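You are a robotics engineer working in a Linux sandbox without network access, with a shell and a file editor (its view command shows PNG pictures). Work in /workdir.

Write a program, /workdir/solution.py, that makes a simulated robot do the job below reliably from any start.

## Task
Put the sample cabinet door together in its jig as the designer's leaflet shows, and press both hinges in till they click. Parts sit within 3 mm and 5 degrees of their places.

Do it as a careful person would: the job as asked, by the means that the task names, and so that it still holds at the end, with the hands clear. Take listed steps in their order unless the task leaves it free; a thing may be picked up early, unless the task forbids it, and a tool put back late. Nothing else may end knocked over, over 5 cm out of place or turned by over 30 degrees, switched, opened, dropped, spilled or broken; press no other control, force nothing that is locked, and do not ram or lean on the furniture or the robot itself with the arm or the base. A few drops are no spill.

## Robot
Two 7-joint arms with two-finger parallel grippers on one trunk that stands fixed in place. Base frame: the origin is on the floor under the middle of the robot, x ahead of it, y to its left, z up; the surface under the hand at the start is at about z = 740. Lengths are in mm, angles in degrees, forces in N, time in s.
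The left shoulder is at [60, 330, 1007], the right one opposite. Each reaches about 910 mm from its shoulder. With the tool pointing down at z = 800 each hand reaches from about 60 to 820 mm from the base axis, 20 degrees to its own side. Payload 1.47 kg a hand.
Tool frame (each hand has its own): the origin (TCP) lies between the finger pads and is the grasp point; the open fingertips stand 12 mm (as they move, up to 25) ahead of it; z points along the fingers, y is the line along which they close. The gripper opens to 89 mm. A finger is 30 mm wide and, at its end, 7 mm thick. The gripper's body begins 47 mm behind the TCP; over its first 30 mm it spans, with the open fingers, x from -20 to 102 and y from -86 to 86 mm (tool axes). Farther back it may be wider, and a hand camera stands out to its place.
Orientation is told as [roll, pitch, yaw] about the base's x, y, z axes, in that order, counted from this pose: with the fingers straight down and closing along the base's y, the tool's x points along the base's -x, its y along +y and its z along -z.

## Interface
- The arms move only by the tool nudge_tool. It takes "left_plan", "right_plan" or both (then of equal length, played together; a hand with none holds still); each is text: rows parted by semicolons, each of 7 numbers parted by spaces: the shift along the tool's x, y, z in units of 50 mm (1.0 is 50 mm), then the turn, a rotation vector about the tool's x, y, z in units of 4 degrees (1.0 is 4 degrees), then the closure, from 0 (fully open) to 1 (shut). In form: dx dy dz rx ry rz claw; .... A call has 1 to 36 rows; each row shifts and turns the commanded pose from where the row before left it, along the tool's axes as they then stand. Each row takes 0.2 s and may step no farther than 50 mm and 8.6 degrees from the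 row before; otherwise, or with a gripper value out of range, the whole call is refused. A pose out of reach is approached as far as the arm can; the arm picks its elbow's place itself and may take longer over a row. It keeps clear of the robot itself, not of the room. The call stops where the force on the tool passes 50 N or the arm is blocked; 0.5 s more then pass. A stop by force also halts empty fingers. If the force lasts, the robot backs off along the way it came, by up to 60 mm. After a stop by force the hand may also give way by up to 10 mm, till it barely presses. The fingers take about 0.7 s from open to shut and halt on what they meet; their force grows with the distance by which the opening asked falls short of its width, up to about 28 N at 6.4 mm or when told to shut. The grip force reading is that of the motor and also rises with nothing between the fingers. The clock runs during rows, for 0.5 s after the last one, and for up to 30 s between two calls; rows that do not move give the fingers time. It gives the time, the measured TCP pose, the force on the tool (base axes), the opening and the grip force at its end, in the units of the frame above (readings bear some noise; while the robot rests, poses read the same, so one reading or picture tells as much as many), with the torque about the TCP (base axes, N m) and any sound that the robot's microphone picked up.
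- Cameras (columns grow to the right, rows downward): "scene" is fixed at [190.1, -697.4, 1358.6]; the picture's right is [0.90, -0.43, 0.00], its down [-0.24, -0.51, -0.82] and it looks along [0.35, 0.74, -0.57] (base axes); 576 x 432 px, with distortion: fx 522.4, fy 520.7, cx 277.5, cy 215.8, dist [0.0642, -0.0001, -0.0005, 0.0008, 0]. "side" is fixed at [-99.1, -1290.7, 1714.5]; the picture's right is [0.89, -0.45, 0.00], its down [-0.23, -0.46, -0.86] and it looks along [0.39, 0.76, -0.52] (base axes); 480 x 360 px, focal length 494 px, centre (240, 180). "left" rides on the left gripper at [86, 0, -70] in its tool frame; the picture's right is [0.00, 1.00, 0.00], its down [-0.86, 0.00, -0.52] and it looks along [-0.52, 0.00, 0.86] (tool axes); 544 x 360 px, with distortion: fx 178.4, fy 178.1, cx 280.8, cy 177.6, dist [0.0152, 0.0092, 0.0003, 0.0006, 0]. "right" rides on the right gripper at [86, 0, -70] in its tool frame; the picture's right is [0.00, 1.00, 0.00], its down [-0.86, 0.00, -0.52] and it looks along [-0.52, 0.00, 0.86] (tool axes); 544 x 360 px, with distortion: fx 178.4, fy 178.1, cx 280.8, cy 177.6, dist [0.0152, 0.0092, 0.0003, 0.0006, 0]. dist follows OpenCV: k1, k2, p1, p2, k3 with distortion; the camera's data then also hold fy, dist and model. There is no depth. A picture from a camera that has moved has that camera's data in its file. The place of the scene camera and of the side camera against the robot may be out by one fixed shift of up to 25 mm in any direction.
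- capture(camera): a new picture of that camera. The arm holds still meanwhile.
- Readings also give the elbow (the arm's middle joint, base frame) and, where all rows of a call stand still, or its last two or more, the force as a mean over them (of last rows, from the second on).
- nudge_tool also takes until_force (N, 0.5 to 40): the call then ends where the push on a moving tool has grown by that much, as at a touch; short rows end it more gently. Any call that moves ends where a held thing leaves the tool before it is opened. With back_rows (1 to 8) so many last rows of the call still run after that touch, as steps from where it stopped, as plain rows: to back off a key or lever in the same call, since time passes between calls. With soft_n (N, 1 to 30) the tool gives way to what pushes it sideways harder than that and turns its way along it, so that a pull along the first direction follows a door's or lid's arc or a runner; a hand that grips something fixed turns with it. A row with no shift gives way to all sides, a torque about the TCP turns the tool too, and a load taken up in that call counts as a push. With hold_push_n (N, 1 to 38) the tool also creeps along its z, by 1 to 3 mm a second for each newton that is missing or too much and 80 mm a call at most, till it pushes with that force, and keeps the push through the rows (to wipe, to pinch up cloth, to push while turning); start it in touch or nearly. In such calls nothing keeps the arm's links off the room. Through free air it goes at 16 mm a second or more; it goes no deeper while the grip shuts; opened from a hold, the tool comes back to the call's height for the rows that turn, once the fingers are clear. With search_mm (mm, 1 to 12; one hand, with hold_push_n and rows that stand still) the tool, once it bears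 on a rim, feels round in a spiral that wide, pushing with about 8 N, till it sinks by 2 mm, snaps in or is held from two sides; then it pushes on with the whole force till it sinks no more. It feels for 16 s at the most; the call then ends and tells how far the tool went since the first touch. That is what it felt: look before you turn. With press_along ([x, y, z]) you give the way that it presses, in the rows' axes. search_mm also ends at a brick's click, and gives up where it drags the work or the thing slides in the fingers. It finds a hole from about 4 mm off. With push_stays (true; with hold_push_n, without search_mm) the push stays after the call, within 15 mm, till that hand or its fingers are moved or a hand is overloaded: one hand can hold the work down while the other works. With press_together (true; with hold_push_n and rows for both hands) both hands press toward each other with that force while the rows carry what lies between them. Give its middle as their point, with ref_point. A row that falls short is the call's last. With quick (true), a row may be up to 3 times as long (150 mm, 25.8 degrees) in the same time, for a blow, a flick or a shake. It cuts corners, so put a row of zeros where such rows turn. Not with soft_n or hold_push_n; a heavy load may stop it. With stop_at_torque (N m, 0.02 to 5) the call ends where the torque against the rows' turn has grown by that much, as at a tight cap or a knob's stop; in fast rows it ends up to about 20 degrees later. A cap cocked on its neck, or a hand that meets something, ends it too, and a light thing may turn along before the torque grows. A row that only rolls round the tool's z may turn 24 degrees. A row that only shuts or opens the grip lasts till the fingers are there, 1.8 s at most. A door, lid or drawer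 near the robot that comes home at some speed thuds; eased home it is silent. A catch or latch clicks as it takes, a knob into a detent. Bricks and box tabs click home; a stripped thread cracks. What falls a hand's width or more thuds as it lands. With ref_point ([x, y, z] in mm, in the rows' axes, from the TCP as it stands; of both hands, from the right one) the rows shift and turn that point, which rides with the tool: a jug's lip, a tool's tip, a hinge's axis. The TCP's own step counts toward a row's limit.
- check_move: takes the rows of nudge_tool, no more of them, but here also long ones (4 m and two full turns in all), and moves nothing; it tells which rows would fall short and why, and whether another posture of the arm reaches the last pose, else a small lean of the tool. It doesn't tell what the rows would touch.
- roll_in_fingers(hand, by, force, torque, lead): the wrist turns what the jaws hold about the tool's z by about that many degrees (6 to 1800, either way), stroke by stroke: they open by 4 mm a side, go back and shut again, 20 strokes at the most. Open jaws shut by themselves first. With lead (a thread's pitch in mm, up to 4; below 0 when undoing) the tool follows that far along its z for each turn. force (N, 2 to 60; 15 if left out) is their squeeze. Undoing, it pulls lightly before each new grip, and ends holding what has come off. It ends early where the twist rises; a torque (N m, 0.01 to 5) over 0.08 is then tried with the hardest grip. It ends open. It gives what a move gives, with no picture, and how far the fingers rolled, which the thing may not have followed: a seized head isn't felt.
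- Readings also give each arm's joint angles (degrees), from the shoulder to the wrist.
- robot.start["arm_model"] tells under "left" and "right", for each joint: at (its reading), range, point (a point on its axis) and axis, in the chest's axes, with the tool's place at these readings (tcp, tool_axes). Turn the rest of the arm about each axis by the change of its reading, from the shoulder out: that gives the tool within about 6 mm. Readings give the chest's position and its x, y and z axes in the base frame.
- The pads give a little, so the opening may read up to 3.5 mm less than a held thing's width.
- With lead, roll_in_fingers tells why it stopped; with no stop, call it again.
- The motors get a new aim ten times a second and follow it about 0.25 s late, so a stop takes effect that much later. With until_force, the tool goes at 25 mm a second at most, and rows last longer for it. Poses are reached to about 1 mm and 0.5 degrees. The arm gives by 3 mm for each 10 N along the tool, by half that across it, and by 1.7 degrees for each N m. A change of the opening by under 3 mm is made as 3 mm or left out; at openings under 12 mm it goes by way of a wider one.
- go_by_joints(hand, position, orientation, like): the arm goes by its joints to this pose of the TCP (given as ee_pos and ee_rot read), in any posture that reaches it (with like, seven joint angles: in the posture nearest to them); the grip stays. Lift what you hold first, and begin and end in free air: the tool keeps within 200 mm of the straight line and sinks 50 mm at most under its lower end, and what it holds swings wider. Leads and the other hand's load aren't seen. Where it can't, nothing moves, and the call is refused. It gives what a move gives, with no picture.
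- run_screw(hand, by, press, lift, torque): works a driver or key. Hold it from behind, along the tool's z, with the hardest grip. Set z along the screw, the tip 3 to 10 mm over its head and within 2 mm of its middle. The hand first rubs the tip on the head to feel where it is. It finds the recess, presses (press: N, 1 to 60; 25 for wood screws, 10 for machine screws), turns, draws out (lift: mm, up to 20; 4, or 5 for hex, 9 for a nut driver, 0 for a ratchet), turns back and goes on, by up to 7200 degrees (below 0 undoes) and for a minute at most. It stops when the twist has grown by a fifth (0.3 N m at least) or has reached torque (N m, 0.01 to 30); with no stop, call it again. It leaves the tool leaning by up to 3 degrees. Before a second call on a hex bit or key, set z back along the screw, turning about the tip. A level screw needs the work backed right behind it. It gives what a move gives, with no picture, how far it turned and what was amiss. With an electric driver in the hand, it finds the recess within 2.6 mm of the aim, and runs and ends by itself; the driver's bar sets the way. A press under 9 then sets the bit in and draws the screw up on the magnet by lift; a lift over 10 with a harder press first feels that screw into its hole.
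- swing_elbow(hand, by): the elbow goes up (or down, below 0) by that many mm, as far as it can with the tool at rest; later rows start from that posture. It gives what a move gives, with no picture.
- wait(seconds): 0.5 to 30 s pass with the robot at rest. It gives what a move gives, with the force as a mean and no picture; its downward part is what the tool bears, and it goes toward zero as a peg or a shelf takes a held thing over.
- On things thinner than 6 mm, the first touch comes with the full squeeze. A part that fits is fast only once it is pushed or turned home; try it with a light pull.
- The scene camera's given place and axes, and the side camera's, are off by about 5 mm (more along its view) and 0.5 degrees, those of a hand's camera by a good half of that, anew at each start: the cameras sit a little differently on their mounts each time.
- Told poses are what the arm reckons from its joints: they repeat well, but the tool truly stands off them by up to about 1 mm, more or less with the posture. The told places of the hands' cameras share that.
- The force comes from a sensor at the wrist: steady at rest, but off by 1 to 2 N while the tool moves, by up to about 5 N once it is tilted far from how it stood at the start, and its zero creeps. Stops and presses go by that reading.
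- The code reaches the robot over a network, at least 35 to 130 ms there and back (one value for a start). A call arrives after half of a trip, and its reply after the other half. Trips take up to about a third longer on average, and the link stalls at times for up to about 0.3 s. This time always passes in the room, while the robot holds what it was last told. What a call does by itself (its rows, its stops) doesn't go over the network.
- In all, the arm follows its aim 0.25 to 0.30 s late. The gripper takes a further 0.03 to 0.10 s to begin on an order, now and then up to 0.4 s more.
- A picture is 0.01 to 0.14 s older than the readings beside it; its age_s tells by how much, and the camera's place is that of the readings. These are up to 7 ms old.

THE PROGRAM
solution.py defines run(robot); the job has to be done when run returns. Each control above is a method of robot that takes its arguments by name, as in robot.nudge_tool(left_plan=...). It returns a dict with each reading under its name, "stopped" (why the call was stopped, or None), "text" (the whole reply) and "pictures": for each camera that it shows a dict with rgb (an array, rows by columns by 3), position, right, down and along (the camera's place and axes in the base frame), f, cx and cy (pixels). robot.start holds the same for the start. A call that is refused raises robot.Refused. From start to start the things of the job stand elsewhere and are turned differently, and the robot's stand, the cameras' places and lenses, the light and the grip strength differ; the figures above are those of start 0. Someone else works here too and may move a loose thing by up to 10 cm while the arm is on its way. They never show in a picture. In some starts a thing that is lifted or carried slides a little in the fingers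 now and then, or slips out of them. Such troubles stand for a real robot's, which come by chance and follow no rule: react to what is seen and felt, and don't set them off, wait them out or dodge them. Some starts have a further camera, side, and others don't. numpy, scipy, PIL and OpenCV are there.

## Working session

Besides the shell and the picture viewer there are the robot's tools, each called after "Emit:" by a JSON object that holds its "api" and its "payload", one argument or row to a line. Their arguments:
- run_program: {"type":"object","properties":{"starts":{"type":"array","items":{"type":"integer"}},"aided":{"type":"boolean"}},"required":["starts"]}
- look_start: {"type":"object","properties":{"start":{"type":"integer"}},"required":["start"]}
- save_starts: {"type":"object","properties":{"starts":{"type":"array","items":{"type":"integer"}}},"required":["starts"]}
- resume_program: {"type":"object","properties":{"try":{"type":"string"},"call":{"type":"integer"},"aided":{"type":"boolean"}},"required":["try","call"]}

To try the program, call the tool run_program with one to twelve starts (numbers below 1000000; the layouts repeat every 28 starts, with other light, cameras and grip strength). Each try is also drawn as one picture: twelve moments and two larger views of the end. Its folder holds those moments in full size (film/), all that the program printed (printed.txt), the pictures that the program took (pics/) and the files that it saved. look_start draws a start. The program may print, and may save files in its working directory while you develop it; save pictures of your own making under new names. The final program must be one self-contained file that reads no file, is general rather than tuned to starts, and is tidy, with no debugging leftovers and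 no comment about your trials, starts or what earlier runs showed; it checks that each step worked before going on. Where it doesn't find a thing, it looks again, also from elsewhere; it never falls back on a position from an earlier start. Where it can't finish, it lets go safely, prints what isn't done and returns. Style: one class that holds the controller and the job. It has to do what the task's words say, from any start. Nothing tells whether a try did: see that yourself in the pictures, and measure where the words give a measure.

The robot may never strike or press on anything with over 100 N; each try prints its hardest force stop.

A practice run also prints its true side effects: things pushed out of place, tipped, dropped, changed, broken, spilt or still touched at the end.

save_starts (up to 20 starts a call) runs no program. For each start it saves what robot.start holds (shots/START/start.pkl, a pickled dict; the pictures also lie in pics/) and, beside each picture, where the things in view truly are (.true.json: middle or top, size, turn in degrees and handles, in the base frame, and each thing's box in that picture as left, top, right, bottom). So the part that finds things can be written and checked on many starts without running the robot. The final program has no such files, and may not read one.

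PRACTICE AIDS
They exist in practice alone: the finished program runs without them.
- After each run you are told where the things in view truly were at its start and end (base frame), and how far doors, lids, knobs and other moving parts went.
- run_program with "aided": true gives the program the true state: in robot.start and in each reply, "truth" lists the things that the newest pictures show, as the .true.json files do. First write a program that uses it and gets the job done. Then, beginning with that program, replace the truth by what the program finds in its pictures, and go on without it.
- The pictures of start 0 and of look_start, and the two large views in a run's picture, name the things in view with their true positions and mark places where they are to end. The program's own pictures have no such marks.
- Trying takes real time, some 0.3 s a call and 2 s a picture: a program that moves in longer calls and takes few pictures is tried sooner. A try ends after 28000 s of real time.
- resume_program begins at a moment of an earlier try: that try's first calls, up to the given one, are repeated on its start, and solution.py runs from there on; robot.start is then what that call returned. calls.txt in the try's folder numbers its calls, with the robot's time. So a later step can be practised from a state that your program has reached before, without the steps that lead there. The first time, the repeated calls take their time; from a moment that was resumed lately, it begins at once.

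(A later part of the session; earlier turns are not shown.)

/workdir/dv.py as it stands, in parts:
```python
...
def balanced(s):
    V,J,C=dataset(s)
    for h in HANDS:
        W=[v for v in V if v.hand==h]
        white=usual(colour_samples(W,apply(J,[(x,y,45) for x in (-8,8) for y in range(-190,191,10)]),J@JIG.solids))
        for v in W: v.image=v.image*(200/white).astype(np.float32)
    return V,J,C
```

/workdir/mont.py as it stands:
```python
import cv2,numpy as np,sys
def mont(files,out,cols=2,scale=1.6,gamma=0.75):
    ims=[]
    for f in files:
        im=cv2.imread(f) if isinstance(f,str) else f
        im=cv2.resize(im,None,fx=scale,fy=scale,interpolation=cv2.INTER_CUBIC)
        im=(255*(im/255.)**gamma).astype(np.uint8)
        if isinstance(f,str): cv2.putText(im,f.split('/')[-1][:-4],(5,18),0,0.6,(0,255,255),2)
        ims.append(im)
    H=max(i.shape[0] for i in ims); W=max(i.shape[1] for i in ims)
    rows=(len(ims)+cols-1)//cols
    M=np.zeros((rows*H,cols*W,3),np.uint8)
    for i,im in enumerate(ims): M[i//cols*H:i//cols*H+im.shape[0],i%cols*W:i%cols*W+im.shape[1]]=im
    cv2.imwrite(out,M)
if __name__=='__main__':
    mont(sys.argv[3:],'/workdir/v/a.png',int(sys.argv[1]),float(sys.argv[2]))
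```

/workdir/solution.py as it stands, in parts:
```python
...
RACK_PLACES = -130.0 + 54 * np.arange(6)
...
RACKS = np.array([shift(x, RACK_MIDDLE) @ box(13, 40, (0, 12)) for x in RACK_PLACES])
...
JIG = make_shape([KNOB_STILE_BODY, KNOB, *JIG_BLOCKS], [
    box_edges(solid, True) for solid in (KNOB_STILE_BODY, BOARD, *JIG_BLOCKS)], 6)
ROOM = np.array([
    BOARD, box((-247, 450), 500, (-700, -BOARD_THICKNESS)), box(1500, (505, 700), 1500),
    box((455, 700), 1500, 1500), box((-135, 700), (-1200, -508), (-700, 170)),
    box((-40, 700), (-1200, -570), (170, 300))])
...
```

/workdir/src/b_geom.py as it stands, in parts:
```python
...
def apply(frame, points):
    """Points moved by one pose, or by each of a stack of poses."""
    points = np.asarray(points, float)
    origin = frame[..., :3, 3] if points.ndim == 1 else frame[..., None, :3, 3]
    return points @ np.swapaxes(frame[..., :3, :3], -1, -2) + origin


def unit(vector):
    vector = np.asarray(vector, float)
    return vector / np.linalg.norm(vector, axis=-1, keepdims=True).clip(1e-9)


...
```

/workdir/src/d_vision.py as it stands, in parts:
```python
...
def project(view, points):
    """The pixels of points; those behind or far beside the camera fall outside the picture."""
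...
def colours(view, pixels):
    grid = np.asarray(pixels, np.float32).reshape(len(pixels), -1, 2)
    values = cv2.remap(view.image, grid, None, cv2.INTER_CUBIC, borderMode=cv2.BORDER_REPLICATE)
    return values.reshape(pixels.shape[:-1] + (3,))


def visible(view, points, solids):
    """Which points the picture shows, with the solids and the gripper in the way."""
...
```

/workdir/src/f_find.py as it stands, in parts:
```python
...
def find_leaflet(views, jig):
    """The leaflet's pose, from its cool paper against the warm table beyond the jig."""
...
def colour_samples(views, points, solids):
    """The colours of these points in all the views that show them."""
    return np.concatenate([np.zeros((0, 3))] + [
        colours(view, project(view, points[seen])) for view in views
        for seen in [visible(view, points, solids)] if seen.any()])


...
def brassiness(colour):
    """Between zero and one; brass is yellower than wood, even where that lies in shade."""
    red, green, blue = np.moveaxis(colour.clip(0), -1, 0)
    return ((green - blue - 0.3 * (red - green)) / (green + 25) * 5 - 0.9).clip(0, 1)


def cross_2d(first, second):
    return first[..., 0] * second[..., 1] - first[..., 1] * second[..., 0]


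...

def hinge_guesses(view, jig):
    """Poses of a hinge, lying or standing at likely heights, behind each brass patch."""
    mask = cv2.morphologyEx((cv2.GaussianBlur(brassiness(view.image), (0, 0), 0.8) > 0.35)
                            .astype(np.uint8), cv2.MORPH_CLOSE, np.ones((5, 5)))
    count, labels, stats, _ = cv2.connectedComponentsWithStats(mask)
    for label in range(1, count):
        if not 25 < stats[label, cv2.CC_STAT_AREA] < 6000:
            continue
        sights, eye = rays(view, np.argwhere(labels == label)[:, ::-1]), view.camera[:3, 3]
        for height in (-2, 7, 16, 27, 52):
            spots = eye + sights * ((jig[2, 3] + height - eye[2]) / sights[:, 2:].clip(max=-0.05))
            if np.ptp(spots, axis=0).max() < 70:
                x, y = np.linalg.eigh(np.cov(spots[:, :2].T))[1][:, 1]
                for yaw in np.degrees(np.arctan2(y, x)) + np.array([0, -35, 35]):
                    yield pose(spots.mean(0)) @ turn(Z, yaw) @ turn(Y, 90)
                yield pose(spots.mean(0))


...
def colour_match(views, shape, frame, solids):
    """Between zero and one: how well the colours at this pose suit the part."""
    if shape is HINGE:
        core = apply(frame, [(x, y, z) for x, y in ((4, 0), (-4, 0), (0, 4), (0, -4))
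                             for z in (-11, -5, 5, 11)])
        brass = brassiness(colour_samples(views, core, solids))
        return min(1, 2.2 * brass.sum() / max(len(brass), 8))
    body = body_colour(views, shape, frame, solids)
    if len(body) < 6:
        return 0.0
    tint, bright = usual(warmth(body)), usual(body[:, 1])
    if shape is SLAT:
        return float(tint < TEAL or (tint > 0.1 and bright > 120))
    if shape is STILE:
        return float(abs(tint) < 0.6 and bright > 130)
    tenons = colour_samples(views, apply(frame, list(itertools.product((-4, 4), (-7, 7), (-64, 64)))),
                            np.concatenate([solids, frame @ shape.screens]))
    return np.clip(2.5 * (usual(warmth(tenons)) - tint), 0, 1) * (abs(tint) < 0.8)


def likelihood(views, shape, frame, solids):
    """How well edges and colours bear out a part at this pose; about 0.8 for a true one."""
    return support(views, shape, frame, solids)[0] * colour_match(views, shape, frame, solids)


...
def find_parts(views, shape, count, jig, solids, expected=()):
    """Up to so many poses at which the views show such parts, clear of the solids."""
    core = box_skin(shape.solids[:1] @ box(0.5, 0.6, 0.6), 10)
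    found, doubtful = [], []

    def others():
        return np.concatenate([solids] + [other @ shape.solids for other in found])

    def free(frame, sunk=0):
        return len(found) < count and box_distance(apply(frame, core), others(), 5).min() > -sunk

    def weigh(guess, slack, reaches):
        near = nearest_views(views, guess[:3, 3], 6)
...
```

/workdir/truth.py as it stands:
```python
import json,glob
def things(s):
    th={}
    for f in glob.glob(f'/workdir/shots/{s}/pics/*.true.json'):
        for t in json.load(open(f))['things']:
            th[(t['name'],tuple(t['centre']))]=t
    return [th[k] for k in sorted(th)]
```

View /workdir/v/a.png

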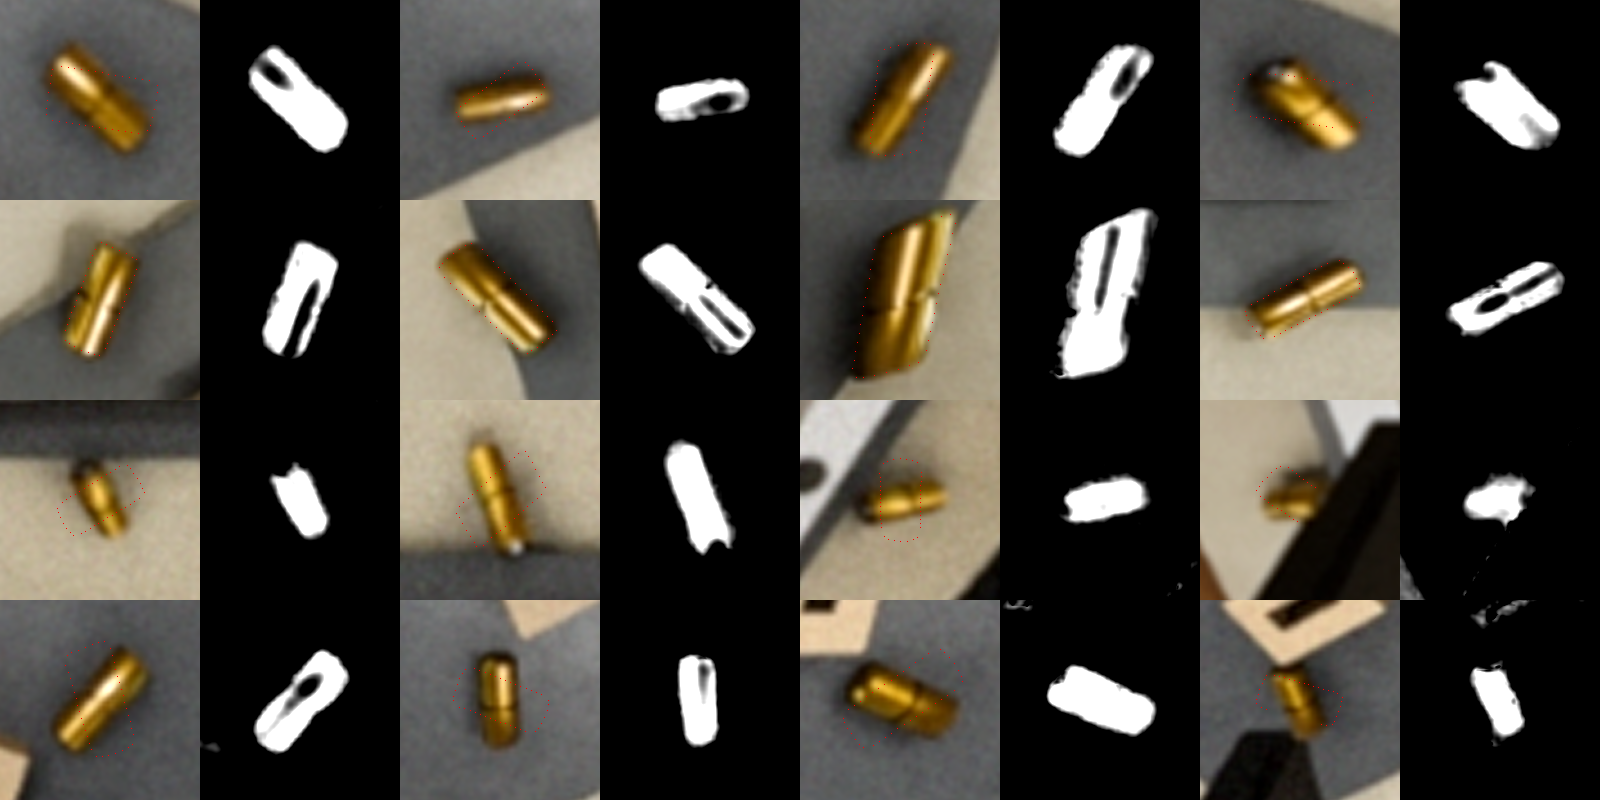

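```bash
cd /workdir && python3 - <<'EOF'
s=open('/workdir/src/f_find.py').read()
a=s.index('def hinge_guesses'); b=s.index('        if not 25 <')
s=s[:a]+'''def views_for(shape, views):
    """Brass glints too much for its edges to tell, so hinges are fitted to their silhouettes."""
    if shape is not HINGE:
        return views
    masks = [cv2.morphologyEx(cv2.GaussianBlur(brassiness(view.image), (0, 0), 0.7), cv2.MORPH_CLOSE,
                              cv2.getStructuringElement(cv2.MORPH_ELLIPSE, (7, 7))) for view in views]
    return [SimpleNamespace(**{**vars(view), "image": np.dstack([100 * mask] * 3)})
            for view, mask in zip(views, masks)]


def hinge_guesses(view, jig):
    """Poses of a hinge, lying or standing at likely heights, behind each brass patch."""
    count, labels, stats, _ = cv2.connectedComponentsWithStats((view.image[..., 0] > 50).astype(np.uint8))
    for label in range(1, count):
'''+s[b:]
s=s.replace('''        brass = brassiness(colour_samples(views, core, solids))
        return min(1, 2.2 * brass.sum() / max(len(brass), 8))''','''        brass = colour_samples(views, core, solids)[:, 0] / 100
        return min(1, 1.3 * brass.sum() / max(len(brass), 8))''')
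s=s.replace('''    found, doubtful = [], []
''','''    views, found, doubtful = views_for(shape, views), [], []
''')
s+='''

def groove_signs(view, frame, solids):
    """For the rail's sides at -y and +y: above zero if the view shows a groove, below if none."""
    across, signs = np.linspace(-8, 8, 17), np.zeros(2)
    for index, side in enumerate((-1, 1)):
        points = apply(frame, [(x, side * 22.5, z) for z in range(-40, 41, 10) for x in across])
        seen = visible(view, points, np.concatenate([solids, frame @ RAIL.solids]))
        pixels = project(view, points).reshape(-1, len(across), 2)
        along = unit(np.gradient(pixels[:, 8], axis=0))
        span = np.abs(cross_2d(pixels[:, -1] - pixels[:, 0], along))
        rows = seen.reshape(len(span), -1).all(1) & (span > 6)
        if rows.sum() >= 3:
            profile = np.log(np.median(colours(view, pixels[rows]).mean(2), 0).clip(0) + 15)
            relief = np.ptp(profile - np.polyval(np.polyfit(across, profile, 1), across))
            signs[index] = np.clip(np.log(relief / 0.11), -1, 1) * min(2, (np.median(span[rows]) - 5) / 6)
    return signs


def screw_signs(view, frame, solids):
    """For the hinge's ends at -z and +z: above zero if the view shows steel, below if brass."""
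    signs = np.zeros(2)
    for index, end in enumerate((-1, 1)):
        points = apply(frame, [(x, y, end * 15.5) for x in (-1.5, 0, 1.5) for y in (-1.5, 0, 1.5)])
        sight = view.camera[:3, 3] - points[4]
        size = 8 * view.focal[0] * end * (frame[:3, 2] @ sight) / (sight @ sight)
        if size > 2.5 and visible(view, points, solids).all():
            brass = brassiness(colours(view, project(view, points))).mean()
            signs[index] = (1 - 2 * brass) * min(2, (size - 2) / 4)
    return signs
'''
open('/workdir/src/f_find.py','w').write(s)
EOF
cat > t1.py <<'EOF'
exec(open('dv.py').read())
import sys
for s in map(int,sys.argv[1:]):
    V,J,C=balanced(s); t0=time.time()
    L=find_leaflet(V,J); print(s,end='')
    so=np.concatenate([J@np.concatenate([JIG.solids,RACKS,ROOM[:2]]),L@LEAFLET.solids]); P=[]
    for shape,n,name,exp in ((STILE,1,'hinge stile',()),(SLAT,6,'slat',J@RACK_PLACES),(RAIL,3,'rail',()),(HINGE,2,'barrel',())):
        R=find_parts(V,shape,n,J,so,exp); T=[t for t in things(s) if name in t['name']]
        so=np.concatenate([so]+[r@shape.solids for r in R])
        if len(R)<n: print(' MISSING',name,end='')
        P+=[(shape,r,min(T,key=lambda t:np.linalg.norm(r[:3,3]-t['centre']))) for r in R]
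    pickle.dump((L,[(p[0].name,p[1],p[2]['name']) for p in P]),open(f'v/parts{s}.pkl','wb'))
    for shape,r,t in P:
        o=so[np.linalg.norm(so[:,:3,3]-r[:3,3],axis=1)>0.01]; d=np.linalg.norm(r[:3,3]-t['centre'])
        if shape is RAIL: print(' |',t['name'][0],sum(groove_signs(v,r,o) for v in V).round(1),end='')
        if shape is HINGE: print(' | H %.2f/%.1f'%(likelihood(views_for(HINGE,V),shape,r,o),d),'%.2f'%r[2,2],sum(screw_signs(v,r,o) for v in V).round(1),end='')
        elif d>2.2: print(' | FAR',t['name'],d.round(1),end='')
    print()
EOF
(python3 t1.py 0 1 2 3 4 5 > v/o1 2>&1 & python3 t1.py 6 7 8 9 10 11 > v/o2 2>&1; wait); cat v/o1 v/o2
```

```text
0 | e [0. 0.] | m [2.2 0.4] | e [1.2 0. ] | H 0.70/0.5 0.13 [ 0.  -0.1] | H 0.63/1.6 -0.03 [0. 0.]
1 MISSING barrel | m [0.5 0.9] | e [0.  3.6] | e [0.9 0. ] | H 0.72/1.4 -0.08 [0. 0.]
2 MISSING barrel | m [0.  2.6] | e [0.  0.8] | e [3.2 0. ] | H 0.74/0.8 0.16 [ 0.  -0.2]
3 | m [0.  0.2] | e [ 0.  -0.7] | e [-1.  0.] | H 0.76/2.3 0.08 [ 0.  -0.1] | H 0.71/1.8 -0.11 [0. 0.]
4 | e [0.3 0. ] | e [0.6 0. ] | m [0.9 0.5] | H 0.72/0.7 -0.08 [0.2 0.2] | H 0.65/1.6 0.02 [0. 0.]
5 | m [0.  1.2] | e [-0.1  0. ] | e [-1.7  0. ] | H 0.80/1.0 0.09 [0. 0.] | H 0.85/1.0 0.14 [0.  0.3]
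6 | m [1.3 0.4] | e [-0.1  0. ] | e [0.  5.9] | H 0.85/1.0 0.10 [0.  0.2] | H 0.87/1.8 -0.03 [0. 0.]
7 | e [0.  0.6] | m [2.6 1.4] | e [0.2 0. ] | H 0.77/0.4 0.01 [0.  0.1] | H 0.71/0.6 0.19 [ 0.  -0.2]
8 | e [ 0.  -0.8] | m [0.  0.4] | e [2.1 0. ] | H 0.71/0.8 -0.12 [0. 0.] | H 0.70/0.4 -0.24 [0. 0.]
9 | m [0.  0.4] | e [0.1 0. ] | e [0.  0.8] | H 0.75/1.0 0.14 [ 0.  -0.2] | H 0.77/0.4 -0.03 [0. 0.]
10 | e [-0.3  0. ] | m [0.  0.6] | e [-1.1  0.6] | H 0.73/1.0 -0.40 [0. 0.] | H 0.68/0.9 -0.14 [0. 0.]
11 | e [0.  0.6] | e [0.  2.1] | m [0.  1.4] | H 0.83/0.5 0.07 [0. 0.] | H 0.85/0.8 0.06 [0. 0.]
```

```bash
cd /workdir; ls; ls src dev; wc -l src/*.py dev/*.py; cat build.sh; cat src/a_const.py src/b_geom.py src/c_arm.py
```

```text
__pycache__
build.sh
dev
dv.py
geo.py
meas.py
mont.py
pics
runs
shots
solution.py
src
start0
t1.py
t2.py
truth.py
v
dev:
base0.py
ex2.py
kin0.py
log.py
survey0.py

src:
a_const.py
b_geom.py
c_arm.py
d_vision.py
e_shapes.py
f_find.py
m_control.py
   16 src/a_const.py
  124 src/b_geom.py
  135 src/c_arm.py
  178 src/d_vision.py
   81 src/e_shapes.py
  295 src/f_find.py
  203 src/m_control.py
   34 dev/base0.py
   28 dev/ex2.py
   27 dev/kin0.py
   25 dev/log.py
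   14 dev/survey0.py
 1160 total
#!/bin/bash
# usage: build.sh [devtail.py ...]
cd /workdir; cat src/*.py > solution.py
for f in "$@"; do cat $f >> solution.py; done
python3 -m py_compile solution.py && wc -l solution.py
"""Assembles the sample cabinet door in its jig and presses both hinges in.

Lengths are in mm. A pose is a 4x4 matrix. A box is a pose whose axes are scaled to its half
sizes, so a pose times a stack of boxes moves them. The jig's frame has its origin on the board
under the middle of the knob stile, x away from the robot and y toward the knob.
"""
import itertools
from types import SimpleNamespace

import cv2
import numpy as np
from scipy.spatial.transform import Rotation

HANDS = ("left", "right")
X, Y, Z = np.eye(3)
TOOL_DOWN = np.diag([-1.0, 1.0, -1.0])


# ------------------------------------------------------------------------------------ geometry

def pose(position=(0, 0, 0), rotation=None):
    result = np.eye(4)
    result[:3, 3] = position
    if rotation is not None:
        result[:3, :3] = rotation
    return result


def shift(x=0.0, y=0.0, z=0.0):
    return pose((x, y, z))


def turn(axis, degrees):
    return pose(rotation=Rotation.from_rotvec(np.multiply(axis, degrees), degrees=True).as_matrix())


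def inverse(frame):
    return np.linalg.inv(frame)


def apply(frame, points):
    """Points moved by one pose, or by each of a stack of poses."""
    points = np.asarray(points, float)
    origin = frame[..., :3, 3] if points.ndim == 1 else frame[..., None, :3, 3]
    return points @ np.swapaxes(frame[..., :3, :3], -1, -2) + origin


def unit(vector):
    vector = np.asarray(vector, float)
    return vector / np.linalg.norm(vector, axis=-1, keepdims=True).clip(1e-9)


def twisted(frame, twist):
    """The pose shifted along, and turned (radians) about, its own axes."""
    return frame @ pose(twist[:3], Rotation.from_rotvec(twist[3:]).as_matrix())


def twist_between(start, end):
    step = inverse(start) @ end
    return np.r_[step[:3, 3], Rotation.from_matrix(step[:3, :3]).as_rotvec()]


def apart(first, second):
    """Distance and angle (degrees) between two poses."""
    twist = twist_between(first, second)
    return np.linalg.norm(twist[:3]), np.degrees(np.linalg.norm(twist[3:]))


def box(x, y, z):
    """A box from its ranges along the axes; a single number is a range either side of zero."""
    spans = np.array([(-span, span) if np.isscalar(span) else span for span in (x, y, z)], float)
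    return pose(spans.mean(1), np.diag(np.abs(spans[:, 1] - spans[:, 0]) / 2))


def box_parts(boxes):
    half = np.linalg.norm(boxes[..., :3, :3], axis=-2)
    return boxes[..., :3, 3], boxes[..., :3, :3] / half[..., None, :], half


def box_skin(boxes, spacing):
    """Points that cover the faces of the boxes."""
    points = []
    for solid in boxes:
        half = box_parts(solid)[2]
        ticks = [np.linspace(-1, 1, int(np.ceil(2 * h / spacing)) + 1) for h in half]
        grid = np.stack(np.meshgrid(*ticks), -1).reshape(-1, 3)
        points.append(apply(solid, grid[np.abs(grid).max(1) == 1]))
    return np.concatenate(points)


def box_distance(points, boxes, limit):
    """Each point's signed distance to the nearest box, told no farther than the limit."""
    flat = np.ascontiguousarray(points.reshape(-1, 3).T, np.float32)
    nearest = np.full(flat.shape[1], limit, np.float32)
    low, high = flat.min(1), flat.max(1)
    for centre, axes, half in zip(*box_parts(boxes)):
        extent = np.abs(axes) @ half + limit
        if (centre - extent > high).any() or (centre + extent < low).any():
            continue
        near = np.flatnonzero(flat[2] < np.float32(centre[2] + extent[2]))
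        for axis in (1, 0):
            near = near[np.abs(flat[axis, near] - np.float32(centre[axis])) < extent[axis]]
        over = np.abs(axes.T @ (flat[:, near] - centre[:, None])) - half[:, None]
        distance = np.linalg.norm(over.clip(0), axis=0) + over.max(0, initial=-np.inf).clip(max=0)
        nearest[near] = np.minimum(nearest[near], distance)
    return nearest.reshape(points.shape[:-1])


def hidden(eye, points, boxes, grow=0.0):
    """Which points the boxes hide from the eye."""
    if not len(boxes) or not len(points):
        return np.zeros(len(points), bool)
    centre, axes, half = box_parts(boxes)
    start = np.einsum("bi,bij->bj", eye - centre, axes)[:, :, None]
    way = np.swapaxes(axes, 1, 2) @ (points - eye).T
    way[np.abs(way) < 1e-9] = 1e-9
    middle, spread = -start / way, (half + grow)[:, :, None] / np.abs(way)
    enter, leave = (middle - spread).max(1), (middle + spread).min(1)
    return ((enter < leave) & (enter < 1) & (enter > 0)).any(0)


def box_edges(solid, top_only=False):
    corners = np.array(list(itertools.product((-1, 1), repeat=3)))
    pairs = [(a, b) for a, b in itertools.combinations(corners, 2)
             if (a != b).sum() == 1 and (not top_only or a[2] == b[2] == 1)]
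    return apply(solid, np.reshape(pairs, (-1, 3))).reshape(-1, 2, 3)


def edge_samples(edges, spacing):
    """Points along the edges, clear of their ends, with the edges' directions."""
    points, tangents = [], []
    for start, end in edges:
        count = max(1, round(np.linalg.norm(end - start) / spacing))
        points.append(start + ((np.arange(count) + 1) / (count + 1))[:, None] * (end - start))
        tangents.append(np.tile(unit(end - start), (count, 1)))
    return np.concatenate(points), np.concatenate(tangents)


def other_hand(hand):
    return HANDS[1 - HANDS.index(hand)]


# ------------------------------------------------------------------------------------- the arms

# Balls that fill the links of the upright right arm: joints before the link, middle from the
# shoulder, radius. The left arm is its mirror image.
LINK_BALLS = np.array([
    (0, 0, 0, -200, 62), (0, 0, 0, -100, 55), (1, 0, 0, 0, 58), (2, 0, 70, 0, 52),
    (2, 0, 70, 90, 50), (2, 0, 10, 140, 52), (3, 0, 0, 200, 52), (3, 45, 55, 250, 48),
    (3, 52, 55, 293, 48), (4, 52, -10, 293, 48), (4, 52, -78, 293, 46), (4, 15, -78, 345, 44),
    (4, -25, -70, 400, 46), (4, -25, 0, 415, 50), (5, -25, 0, 490, 47), (5, -25, -45, 545, 40),
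    (5, -25, -58, 590, 36), (5, -25, -55, 635, 42), (6, -25, 5, 635, 46), (6, -65, 0, 635, 46),
    (6, -101, 0, 625, 47), (6, -101, 0, 680, 44), (7, -101, 0, 720, 48)], float)
ARM_REACH = 649.0
WRIST_LENGTH, WRIST_OFFSET = 247.0, 76.0
FULL_OPENING = 88.8


def fingertip(opening):
    """How far the fingertips stand ahead of the TCP."""
    return np.sqrt(55.0 ** 2 - (opening / 2 - 9) ** 2) - 29.9


def gripper_boxes(opening):
    """The gripper in its tool frame: the two pads first, the camera last."""
    gap, tip = opening / 2, fingertip(opening)
    fingers = [((-15, 15), (gap, gap + 7), (tip - 38, tip)),
               ((-12, 12), (gap + 5, gap + 9.5), (tip - 38, tip - 9)),
               ((-15, 15), (gap - 1, gap + 21), (tip - 62, tip - 36)),
               ((-9, 9), (gap + 10, gap + 40), (-90, tip - 50))]
    solids = [box(x, np.multiply(side, y), z) for x, y, z in fingers for side in (-1, 1)]
    return np.array(solids + [
        box(21, 50, (-80, -47)), box(31, 50, (-115, -80)), box(38, 48, (-150, -115)),
        box((-60, -30), 16, (-135, -82)), box((30, 85), 7, (-140, -85)),
        box((73, 110), 16, (-100, -58))])


def arm_model(told, chest, mirrored):
    axes = unit(told["axis"])
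    cross = np.swapaxes(np.cross(axes[:, None], np.eye(3)), 1, 2)
    left, _, right = np.linalg.svd(np.transpose(told["tool_axes"]))
    arm = SimpleNamespace(
        at=np.array(told["at"]), range=np.array(told["range"]), axes=axes, cross=cross,
        points=np.add(told["point"], chest), tool=pose(np.add(told["tcp"], chest), left @ right),
        sign=-1.0 if mirrored else 1.0, ball_links=LINK_BALLS[:, 0].astype(int))
    upright = link_frames(arm, np.zeros((1, 7)))[0, arm.ball_links]
    middles = arm.points[0] + LINK_BALLS[:, 1:4] * (1, arm.sign, 1)
    arm.balls = np.einsum("bij,bj->bi", inverse(upright), np.c_[middles, np.ones(len(middles))])
    return arm


def link_frames(arm, joints):
    """For each posture, how the base and each of the seven links has moved from the told one."""
    angles = np.radians(joints - arm.at)[..., None, None]
    rotations = (np.eye(3) + np.sin(angles) * arm.cross
                 + (1 - np.cos(angles)) * (arm.cross @ arm.cross))
    frames = np.tile(np.eye(4), (len(joints), 8, 1, 1))
    frames[:, 1:, :3, :3] = rotations
    frames[:, 1:, :3, 3] = arm.points - np.einsum("njab,jb->nja", rotations, arm.points)
    for link in range(2, 8):
        frames[:, link] = frames[:, link - 1] @ frames[:, link]
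    return frames


def tool_poses(arm, joints):
    return link_frames(arm, joints)[:, 7] @ arm.tool


def link_balls(arm, joints):
    frames = link_frames(arm, joints)[:, arm.ball_links, :3]
    return np.einsum("nbij,bj->nbi", frames, arm.balls)


def tool_and_jacobian(arm, joints):
    """The tool's poses and their Jacobians, with 300 mm counted as one radian."""
    frames = link_frames(arm, joints)
    tool = frames[:, 7] @ arm.tool
    axes = np.einsum("njab,jb->nja", frames[:, :7, :3, :3], arm.axes)
    points = np.einsum("njab,jb->nja", frames[:, :7, :3, :3], arm.points) + frames[:, :7, :3, 3]
    linear = np.cross(axes, tool[:, None, :3, 3] - points) / 300
    return tool, np.swapaxes(np.concatenate([linear, axes], 2), 1, 2)


def solve_joints(arm, targets, seeds, rounds=45):
    """Damped least squares from each seed to its target: the postures, and which arrived."""
    joints = np.array(seeds, float)
    arrived = np.zeros(len(joints), bool)
    for _ in range(rounds):
        busy = np.flatnonzero(~arrived)
        if not len(busy):
            break
        tool, jacobian = tool_and_jacobian(arm, joints[busy])
        goal = targets[busy]
        error = np.c_[(goal[:, :3, 3] - tool[:, :3, 3]) / 300, Rotation.from_matrix(
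            goal[:, :3, :3] @ np.swapaxes(tool[:, :3, :3], 1, 2)).as_rotvec()]
        arrived[busy] = np.linalg.norm(error, axis=1) < 1e-3
        transposed = np.swapaxes(jacobian, 1, 2)
        step = (transposed @ np.linalg.solve(jacobian @ transposed + 1e-3 * np.eye(6),
                                             error[..., None]))[..., 0]
        step *= np.minimum(1, 0.4 / np.abs(step).max(1, keepdims=True).clip(1e-9))
        joints[busy] = np.clip(joints[busy] + np.degrees(step),
                               arm.range[:, 0] + 6, arm.range[:, 1] - 6)
    return joints, arrived


def within_reach(arm, targets):
    """A quick test: whether the wrist could lie within the arm's length of the shoulder."""
    along = targets[:, :3, 2]
    offset = targets[:, :3, 3] - WRIST_LENGTH * along - arm.points[0]
    ahead = np.einsum("ni,ni->n", offset, along)
    aside = np.linalg.norm(offset - ahead[:, None] * along, axis=1)
    return np.hypot(ahead, aside - WRIST_OFFSET) < ARM_REACH - 4


def posture_seeds(arm, targets):
    """Elbow-up postures to start from, several for each target."""
    wrist = targets[:, :3, 3] - WRIST_LENGTH * targets[:, :3, 2] - arm.points[0]
    heading = arm.sign * np.degrees(np.arctan2(wrist[:, 1], wrist[:, 0]))
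    shapes = np.array([(-0.7 * elbow, 25, elbow, 100, roll, bend, 0) for elbow in (0, -35, 35)
                       for roll, bend in ((0, 60), (0, -35), (105, 70), (-105, 70))], float)
    seeds = np.tile(shapes, (len(targets), 1, 1))
    seeds[..., 0] += heading[:, None]
    tools = tool_poses(arm, seeds.reshape(-1, 7)).reshape(len(targets), -1, 4, 4)
    left = np.swapaxes(tools[..., :3, :3], -1, -2) @ targets[:, None, :3, :3]
    roll = np.arctan2(left[..., 1, 0] - left[..., 0, 1], left[..., 0, 0] + left[..., 1, 1])
    seeds[..., 6] = np.clip(arm.sign * np.degrees(roll), -160, 160)
    return seeds


def posture_cost(arm, joints):
    """Small for postures far from the joints' ends and from singularities, elbow up."""
    spare = np.minimum(joints - arm.range[:, 0], arm.range[:, 1] - joints)
    weakest = np.linalg.svd(tool_and_jacobian(arm, joints)[1], compute_uv=False)[:, -1]
    return ((((28 - spare).clip(0) / 12) ** 2).sum(1) + ((0.2 - weakest).clip(0) / 0.08) ** 2
            + (joints[:, 2] / 50) ** 2)
```

```bash
cd /workdir; cat src/d_vision.py src/e_shapes.py
```

```text
# --------------------------------------------------------------------------------------- seeing

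CAMERA_MOUNT = pose((86.2, 0, -69.9), Rotation.from_euler("ZX", (90, -31.14), degrees=True).as_matrix())
# The outline of one open finger as its hand's camera sees it, in the tool's frame.
FINGER_OUTLINE = np.array([
    ((-14.1, 44.4, -20), (-14.1, 44.4, 7)), ((-11, 44.4, 9.8), (11, 44.4, 9.8)),
    ((14, 47.4, 11.2), (14, 50.9, 11.2)), ((15, 52.1, 2), (15, 52.1, 9)),
    ((12, 55.2, -22), (12, 55.2, -2))])


def make_view(picture, hand, tool, mount, opening):
    """A hand camera's picture, with the boxes of the gripper that stands in it."""
    image = np.asarray(picture["rgb"], np.float32)
    return SimpleNamespace(
        hand=hand, image=image * np.float32(200 / np.percentile(image.max(2), 97)),
        tool=tool, camera=tool @ mount, gripper=tool @ gripper_boxes(opening)[:-2],
        focal=np.array([picture["f"], picture.get("fy", picture["f"])]),
        centre=np.array([picture["cx"], picture["cy"]]),
        distortion=np.array(picture.get("dist", np.zeros(5)), float))


def project(view, points):
    """The pixels of points; those behind or far beside the camera fall outside the picture."""
    local = (points - view.camera[:3, 3]) @ view.camera[:3, :3]
    depth = local[..., 2].clip(1e-3)
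    x, y = (local[..., 0] / depth).clip(-3, 3), (local[..., 1] / depth).clip(-3, 3)
    k1, k2, p1, p2, k3 = view.distortion
    square = x * x + y * y
    radial = 1 + square * (k1 + square * (k2 + square * k3))
    return view.centre + view.focal * np.stack([
        x * radial + 2 * p1 * x * y + p2 * (square + 2 * x * x),
        y * radial + 2 * p2 * x * y + p1 * (square + 2 * y * y)], -1)


def undistort(view, pixels):
    """Pixels as points on the plane one unit ahead of the camera."""
    matrix = np.array([(view.focal[0], 0, view.centre[0]), (0, view.focal[1], view.centre[1]), Z])
    pixels = np.asarray(pixels, float).reshape(-1, 1, 2)
    return cv2.undistortPoints(pixels, matrix, view.distortion).reshape(-1, 2)


def rays(view, pixels):
    flat = undistort(view, pixels)
    return unit(np.c_[flat, np.ones(len(flat))] @ view.camera[:3, :3].T)


def colours(view, pixels):
    grid = np.asarray(pixels, np.float32).reshape(len(pixels), -1, 2)
    values = cv2.remap(view.image, grid, None, cv2.INTER_CUBIC, borderMode=cv2.BORDER_REPLICATE)
    return values.reshape(pixels.shape[:-1] + (3,))


def visible(view, points, solids):
    """Which points the picture shows, with the solids and the gripper in the way."""
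    pixels = project(view, points)
    seen = ((pixels > 3) & (pixels < np.array(view.image.shape[1::-1]) - 4)).all(1)
    eye = view.camera[:3, 3]
    seen[seen] = ~hidden(eye, points[seen], view.gripper, grow=1.0)
    seen[seen] = ~hidden(eye, points[seen], solids, grow=-0.25)
    return seen


def edge_matches(view, points, tangents, reach):
    """Searches the picture across each model edge, up to reach pixels either way.

    Gives the pixels that each point moves across its edge per mm along the base's axes, and the
    offsets and weights of the three strongest edges found there.
    """
    pixels = project(view, points[:, None] + np.r_[np.zeros((1, 3)), np.eye(3) * 0.1])
    slopes = (pixels[:, 1:] - pixels[:, :1]) / 0.1
    along = unit(np.einsum("ni,nij->nj", tangents, slopes))
    across = along[:, ::-1] * (1, -1)
    steps = np.arange(-reach - 1.5, reach + 1.51, 0.5)
    strips = colours(view, pixels[:, 0, None, None] + steps[:, None] * across[:, None, None]
                     + np.array([-1.5, 0, 1.5])[:, None, None] * along[:, None, None])
    profile = strips.mean(1)
    rise = (profile[:, 4:] + profile[:, 3:-1] - profile[:, 1:-3] - profile[:, :-4]) / 3
    slant = np.linalg.norm(strips[:, 2, 2:-2] - strips[:, 0, 2:-2], axis=-1) / 3
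    strength = np.linalg.norm(rise, axis=-1)
    before, middle, after = strength[:, :-2], strength[:, 1:-1], strength[:, 2:]
    peaks = np.where((middle > before) & (middle >= after), middle - 1.5 * slant[:, 1:-1], 0)
    offsets = steps[3:-3] + 0.25 * (before - after) / np.minimum(before - 2 * middle + after, -1e-6)
    best = np.argsort(-peaks, axis=1)[:, :3]
    peaks = (np.take_along_axis(peaks, best, 1) - 2).clip(0)
    offsets = np.where(peaks > 0, np.take_along_axis(offsets, best, 1), 99)
    return np.einsum("nij,nj->ni", slopes, across), offsets, peaks / (peaks + 10)


def twist_slopes(frame, points, slopes):
    """How the edge offsets change with a twist of the frame that carries the points."""
    moment = np.cross(points - frame[:3, 3], slopes)
    return np.c_[slopes @ frame[:3, :3], moment @ frame[:3, :3]]


def robust_step(design, offsets, weights, spread, prior_step, prior_sigma):
    """The change that lays most model edges on picture edges, narrowing in from the spread."""
    step = np.zeros(design.shape[1])
    for sigma in spread * np.array([1, 1, 0.7, 0.5, 0.5]):
        misses = offsets - (design @ step)[:, None]
        belief = weights * np.exp(-0.5 * (misses / sigma) ** 2)
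        belief *= weights / (belief.sum(1, keepdims=True) + 0.1) / (1 + sigma ** 2)
        information = design.T @ (design * belief.sum(1)[:, None]) + np.diag(prior_sigma ** -2.0)
        pull = design.T @ (belief * misses).sum(1) + (prior_step - step) / prior_sigma ** 2
        step += np.linalg.solve(information, pull)
    return step


def shape_matches(view, shape, frame, solids, reach):
    """The shape's edge points that the view shows, and their matches in it."""
    points, tangents = shape.outline(apply(inverse(frame), view.camera[:3, 3]))
    points, tangents = apply(frame, points), tangents @ frame[:3, :3].T
    seen = visible(view, points, np.concatenate([solids, frame @ shape.screens]))
    if seen.sum() < 3:
        return np.zeros((0, 3)), np.zeros((0, 3)), np.zeros((0, 3)), np.zeros((0, 3))
    return (points[seen], *edge_matches(view, points[seen], tangents[seen], reach))


def fit_pose(views, shape, frame, solids, slack=(20, 20), reaches=(8, 4, 2, 2)):
    """Lays the shape on the pictures' edges. Slack is how far (mm, degrees) it may be off."""
    start = frame
    sigma = np.r_[np.broadcast_to(slack[0], 3), np.radians(np.broadcast_to(slack[1], 3))]
    for reach in reaches:
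        matches = [shape_matches(view, shape, frame, solids, reach) for view in views]
        points, slopes, offsets, weights = map(np.concatenate, zip(*matches))
        frame = twisted(frame, robust_step(twist_slopes(frame, points, slopes), offsets, weights,
                                           reach / 2, twist_between(frame, start), sigma))
    return frame


def support(views, shape, frame, solids, tolerance=1.0):
    """The share of the shape's visible edge points that lie on edges, and their number."""
    matches = [shape_matches(view, shape, frame, solids, 2) for view in views]
    _, _, offsets, weights = map(np.concatenate, zip(*matches))
    hits = ((np.abs(offsets) < tolerance) * (2 * weights).clip(0, 1)).max(1, initial=0)
    return hits.sum() / max(len(hits), 20), len(hits)


def calibrate(views, shape, frame, solids):
    """Fits a fixed shape together with the way each hand's camera sits on its mount.

    The shape settles how the cameras are turned, the open fingers how they are shifted.
    """
    mounts, start = dict.fromkeys(HANDS, CAMERA_MOUNT), frame
    fingers, directions = edge_samples(np.r_[FINGER_OUTLINE, FINGER_OUTLINE * (1, -1, 1)], 3)
    sigma = np.r_[[20, 20, 2], np.radians([0.1, 0.1, 3]), np.tile([3] * 3 + [0.005] * 3, 2)]
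    for stage, reach in enumerate((8, 6, 4, 6, 4, 3, 2, 2)):
        rows = []
        for view in views:
            view.camera = view.tool @ mounts[view.hand]
            matches = [(1, *shape_matches(view, shape, frame, solids, reach))]
            if stage > 2:
                points = apply(view.tool, fingers)
                matches.append((0, points, *edge_matches(
                    view, points, directions @ view.tool[:3, :3].T, reach)))
            for on_shape, points, slopes, offsets, weights in matches:
                mount = -twist_slopes(view.camera, points, slopes)
                rows.append((np.hstack([on_shape * twist_slopes(frame, points, slopes)]
                                       + [mount * (hand == view.hand) for hand in HANDS]),
                             offsets, weights))
        back = [twist_between(frame, start)] + [
            twist_between(mounts[hand], CAMERA_MOUNT) for hand in HANDS]
        step = robust_step(*map(np.concatenate, zip(*rows)), reach / 2, np.concatenate(back), sigma)
        frame = twisted(frame, step[:6])
        for hand, twist in zip(HANDS, step[6:].reshape(2, 6)):
            mounts[hand] = twisted(mounts[hand], twist)
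    for view in views:
        view.camera = view.tool @ mounts[view.hand]
    return frame, mounts


def plan_view(view, frame, x_range, y_range, step):
    """The picture laid on the frame's xy plane, rows along x, and where it covers that plane."""
    x, y = np.meshgrid(np.arange(*x_range, step), np.arange(*y_range, step), indexing="ij")
    points = apply(frame, np.stack([x, y, np.zeros(x.shape)], -1).reshape(-1, 3))
    image = colours(view, project(view, points).reshape(x.shape + (2,)))
    return image, visible(view, points, NO_BOXES).reshape(x.shape)


# -------------------------------------------------------------------------------------- the kit

def make_shape(solids, edges, spacing, **details):
    """A thing's boxes, the main one first, and the points on its edges that pictures show."""
    samples = edge_samples(np.concatenate(edges), spacing)
    return SimpleNamespace(**{"solids": np.array(solids), "screens": np.array(solids),
                              "outline": lambda eye: samples, **details})


def ring(radius, corners=16):
    angles = np.linspace(0, 2 * np.pi, corners + 1)
    points = radius / np.cos(np.pi / corners) * np.c_[np.cos(angles), np.sin(angles), 0 * angles]
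    return np.stack([points[:-1], points[1:]], 1)


NO_BOXES = np.zeros((0, 4, 4))
TABLE_HEIGHT, BOARD_THICKNESS, STILE_HEIGHT = 740.0, 9.0, 45.0
BOARD = box((-170, 190), 390, (-BOARD_THICKNESS, 0))
JIG_BLOCKS = np.array(
    [shift(x, y) @ box(14.5, 20, (0, 24)) for x in (-25.5, 25.5) for y in (-120, 80)]
    + [shift(0, y) @ box(30, 5.5, (0, 16)) for y in (-206.5, 206.5)]
    + [shift(x, -272) @ box(16, 25, (0, 20)) for x in (-105, -5, 95)]
    + [shift(x, -352) @ box(14, 14, (0, 8)) for x in (-80, 0)])
RACK_PLACES = np.array([shift(x, 310, 20) for x in range(-130, 141, 54)])
RACKS = np.array([place @ box((4.4 * side, 13 * side), 40, (-20, -8))
                  for place in RACK_PLACES for side in (-1, 1)])
KNOB = box((-41, -11), (135, 165), (7, 37))
KNOB_STILE_BODY = box(11, 200, (0, STILE_HEIGHT))
KNOB_STILE = make_shape([KNOB_STILE_BODY], [
    box_edges(KNOB_STILE_BODY, True), box_edges(box(4.5, 191.5, (0, STILE_HEIGHT)), True)], 5)
JIG = make_shape([KNOB_STILE_BODY, KNOB, *JIG_BLOCKS], [
    box_edges(solid, True) for solid in (KNOB_STILE_BODY, BOARD, *JIG_BLOCKS)], 6)
ROOM = np.array([
    BOARD, box((-247, 450), 500, (-700, -BOARD_THICKNESS)), box(1500, (505, 700), 1500),
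    box((455, 700), 1500, 1500), box((-135, 700), (-1200, -508), (-700, 170)),
    box((-40, 700), (-1200, -570), (170, 300))])
TRUNK = np.array([box((-200, 175), 460, (600, 742)), box((-120, -10), 50, (742, 1800))])
LEAFLET_SHEET = turn(Y, 31) @ box((0, 4), 210, (0, 310))
LEAFLET = make_shape([LEAFLET_SHEET, box((100, 190), 210, (0, 160))], [
    apply(LEAFLET_SHEET, [(-1, -1, 1), (-1, -1, -1), (-1, -1, -1), (-1, 1, -1), (-1, 1, -1),
                          (-1, 1, 1)]).reshape(-1, 2, 3)], 8, screens=NO_BOXES)

# A part's own frame is the jig's frame moved to the part's middle, as the part sits in the door.
RAIL_PITCH, RAIL_LENGTH, TENON_LENGTH, GROOVE_DEPTH = 177.5, 107.0, 18.0, 7.0
RAIL_BODY = box(11, 22.5, RAIL_LENGTH / 2)
TENONS = np.array([shift(z=end * 62.5) @ box(4, 13.5, TENON_LENGTH / 2) for end in (-1, 1)])
TENON_EDGES = np.array(
    [((x, y, end * 55), (x, y, end * 69)) for x in (-4, 4) for y in (-13.5, 13.5) for end in (-1, 1)]
    + [((x, -11, end * 71.5), (x, 11, end * 71.5)) for x in (-1.5, 1.5) for end in (-1, 1)])
RAIL = make_shape([RAIL_BODY, *TENONS], [box_edges(RAIL_BODY), TENON_EDGES], 5, name="rail",
                  screens=np.array([RAIL_BODY, *(TENONS @ box(1, 1, 0.72))]))
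SLAT_BODY = box(4, 73, 20)
SLAT = make_shape([SLAT_BODY], [box_edges(SLAT_BODY)], 4, name="slat")
STILE_BODY = box(11, 200, STILE_HEIGHT / 2)
HOLE_PLACES = np.array([(0, y, STILE_HEIGHT / 2) for y in (-130, 130)])
HOLES = make_shape([STILE_BODY], [ring(7.2) + place for place in HOLE_PLACES], 3)
STILE = make_shape([STILE_BODY], [box_edges(STILE_BODY)], 6, name="hinge stile")
HINGE_RADIUS, HINGE_LENGTH = 7.0, 32.0


def hinge_outline(eye):
    """The rim of the barrel as seen from the eye: its two sides and the arcs at its ends."""
    facing = np.arctan2(eye[1], eye[0])
    side = np.arccos(HINGE_RADIUS / max(np.hypot(*eye[:2]), HINGE_RADIUS))
    points, tangents = [], []
    for angle in (facing - side, facing + side):
        for z in np.arange(-13, 14, 2.0):
            points.append((HINGE_RADIUS * np.cos(angle), HINGE_RADIUS * np.sin(angle), z))
            tangents.append(Z)
    for z in (-15.0, 15.0):
        away = np.pi * (np.sign(z) * eye[2] > 15)
        for angle in facing + away + np.linspace(-1, 1, 7):
            points.append((HINGE_RADIUS * np.cos(angle), HINGE_RADIUS * np.sin(angle), z))
            tangents.append((-np.sin(angle), np.cos(angle), 0))
    return np.array(points), np.array(tangents)


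HINGE = SimpleNamespace(name="hinge", screens=NO_BOXES, outline=hinge_outline,
                        solids=box(HINGE_RADIUS, HINGE_RADIUS, HINGE_LENGTH / 2)[None])
```

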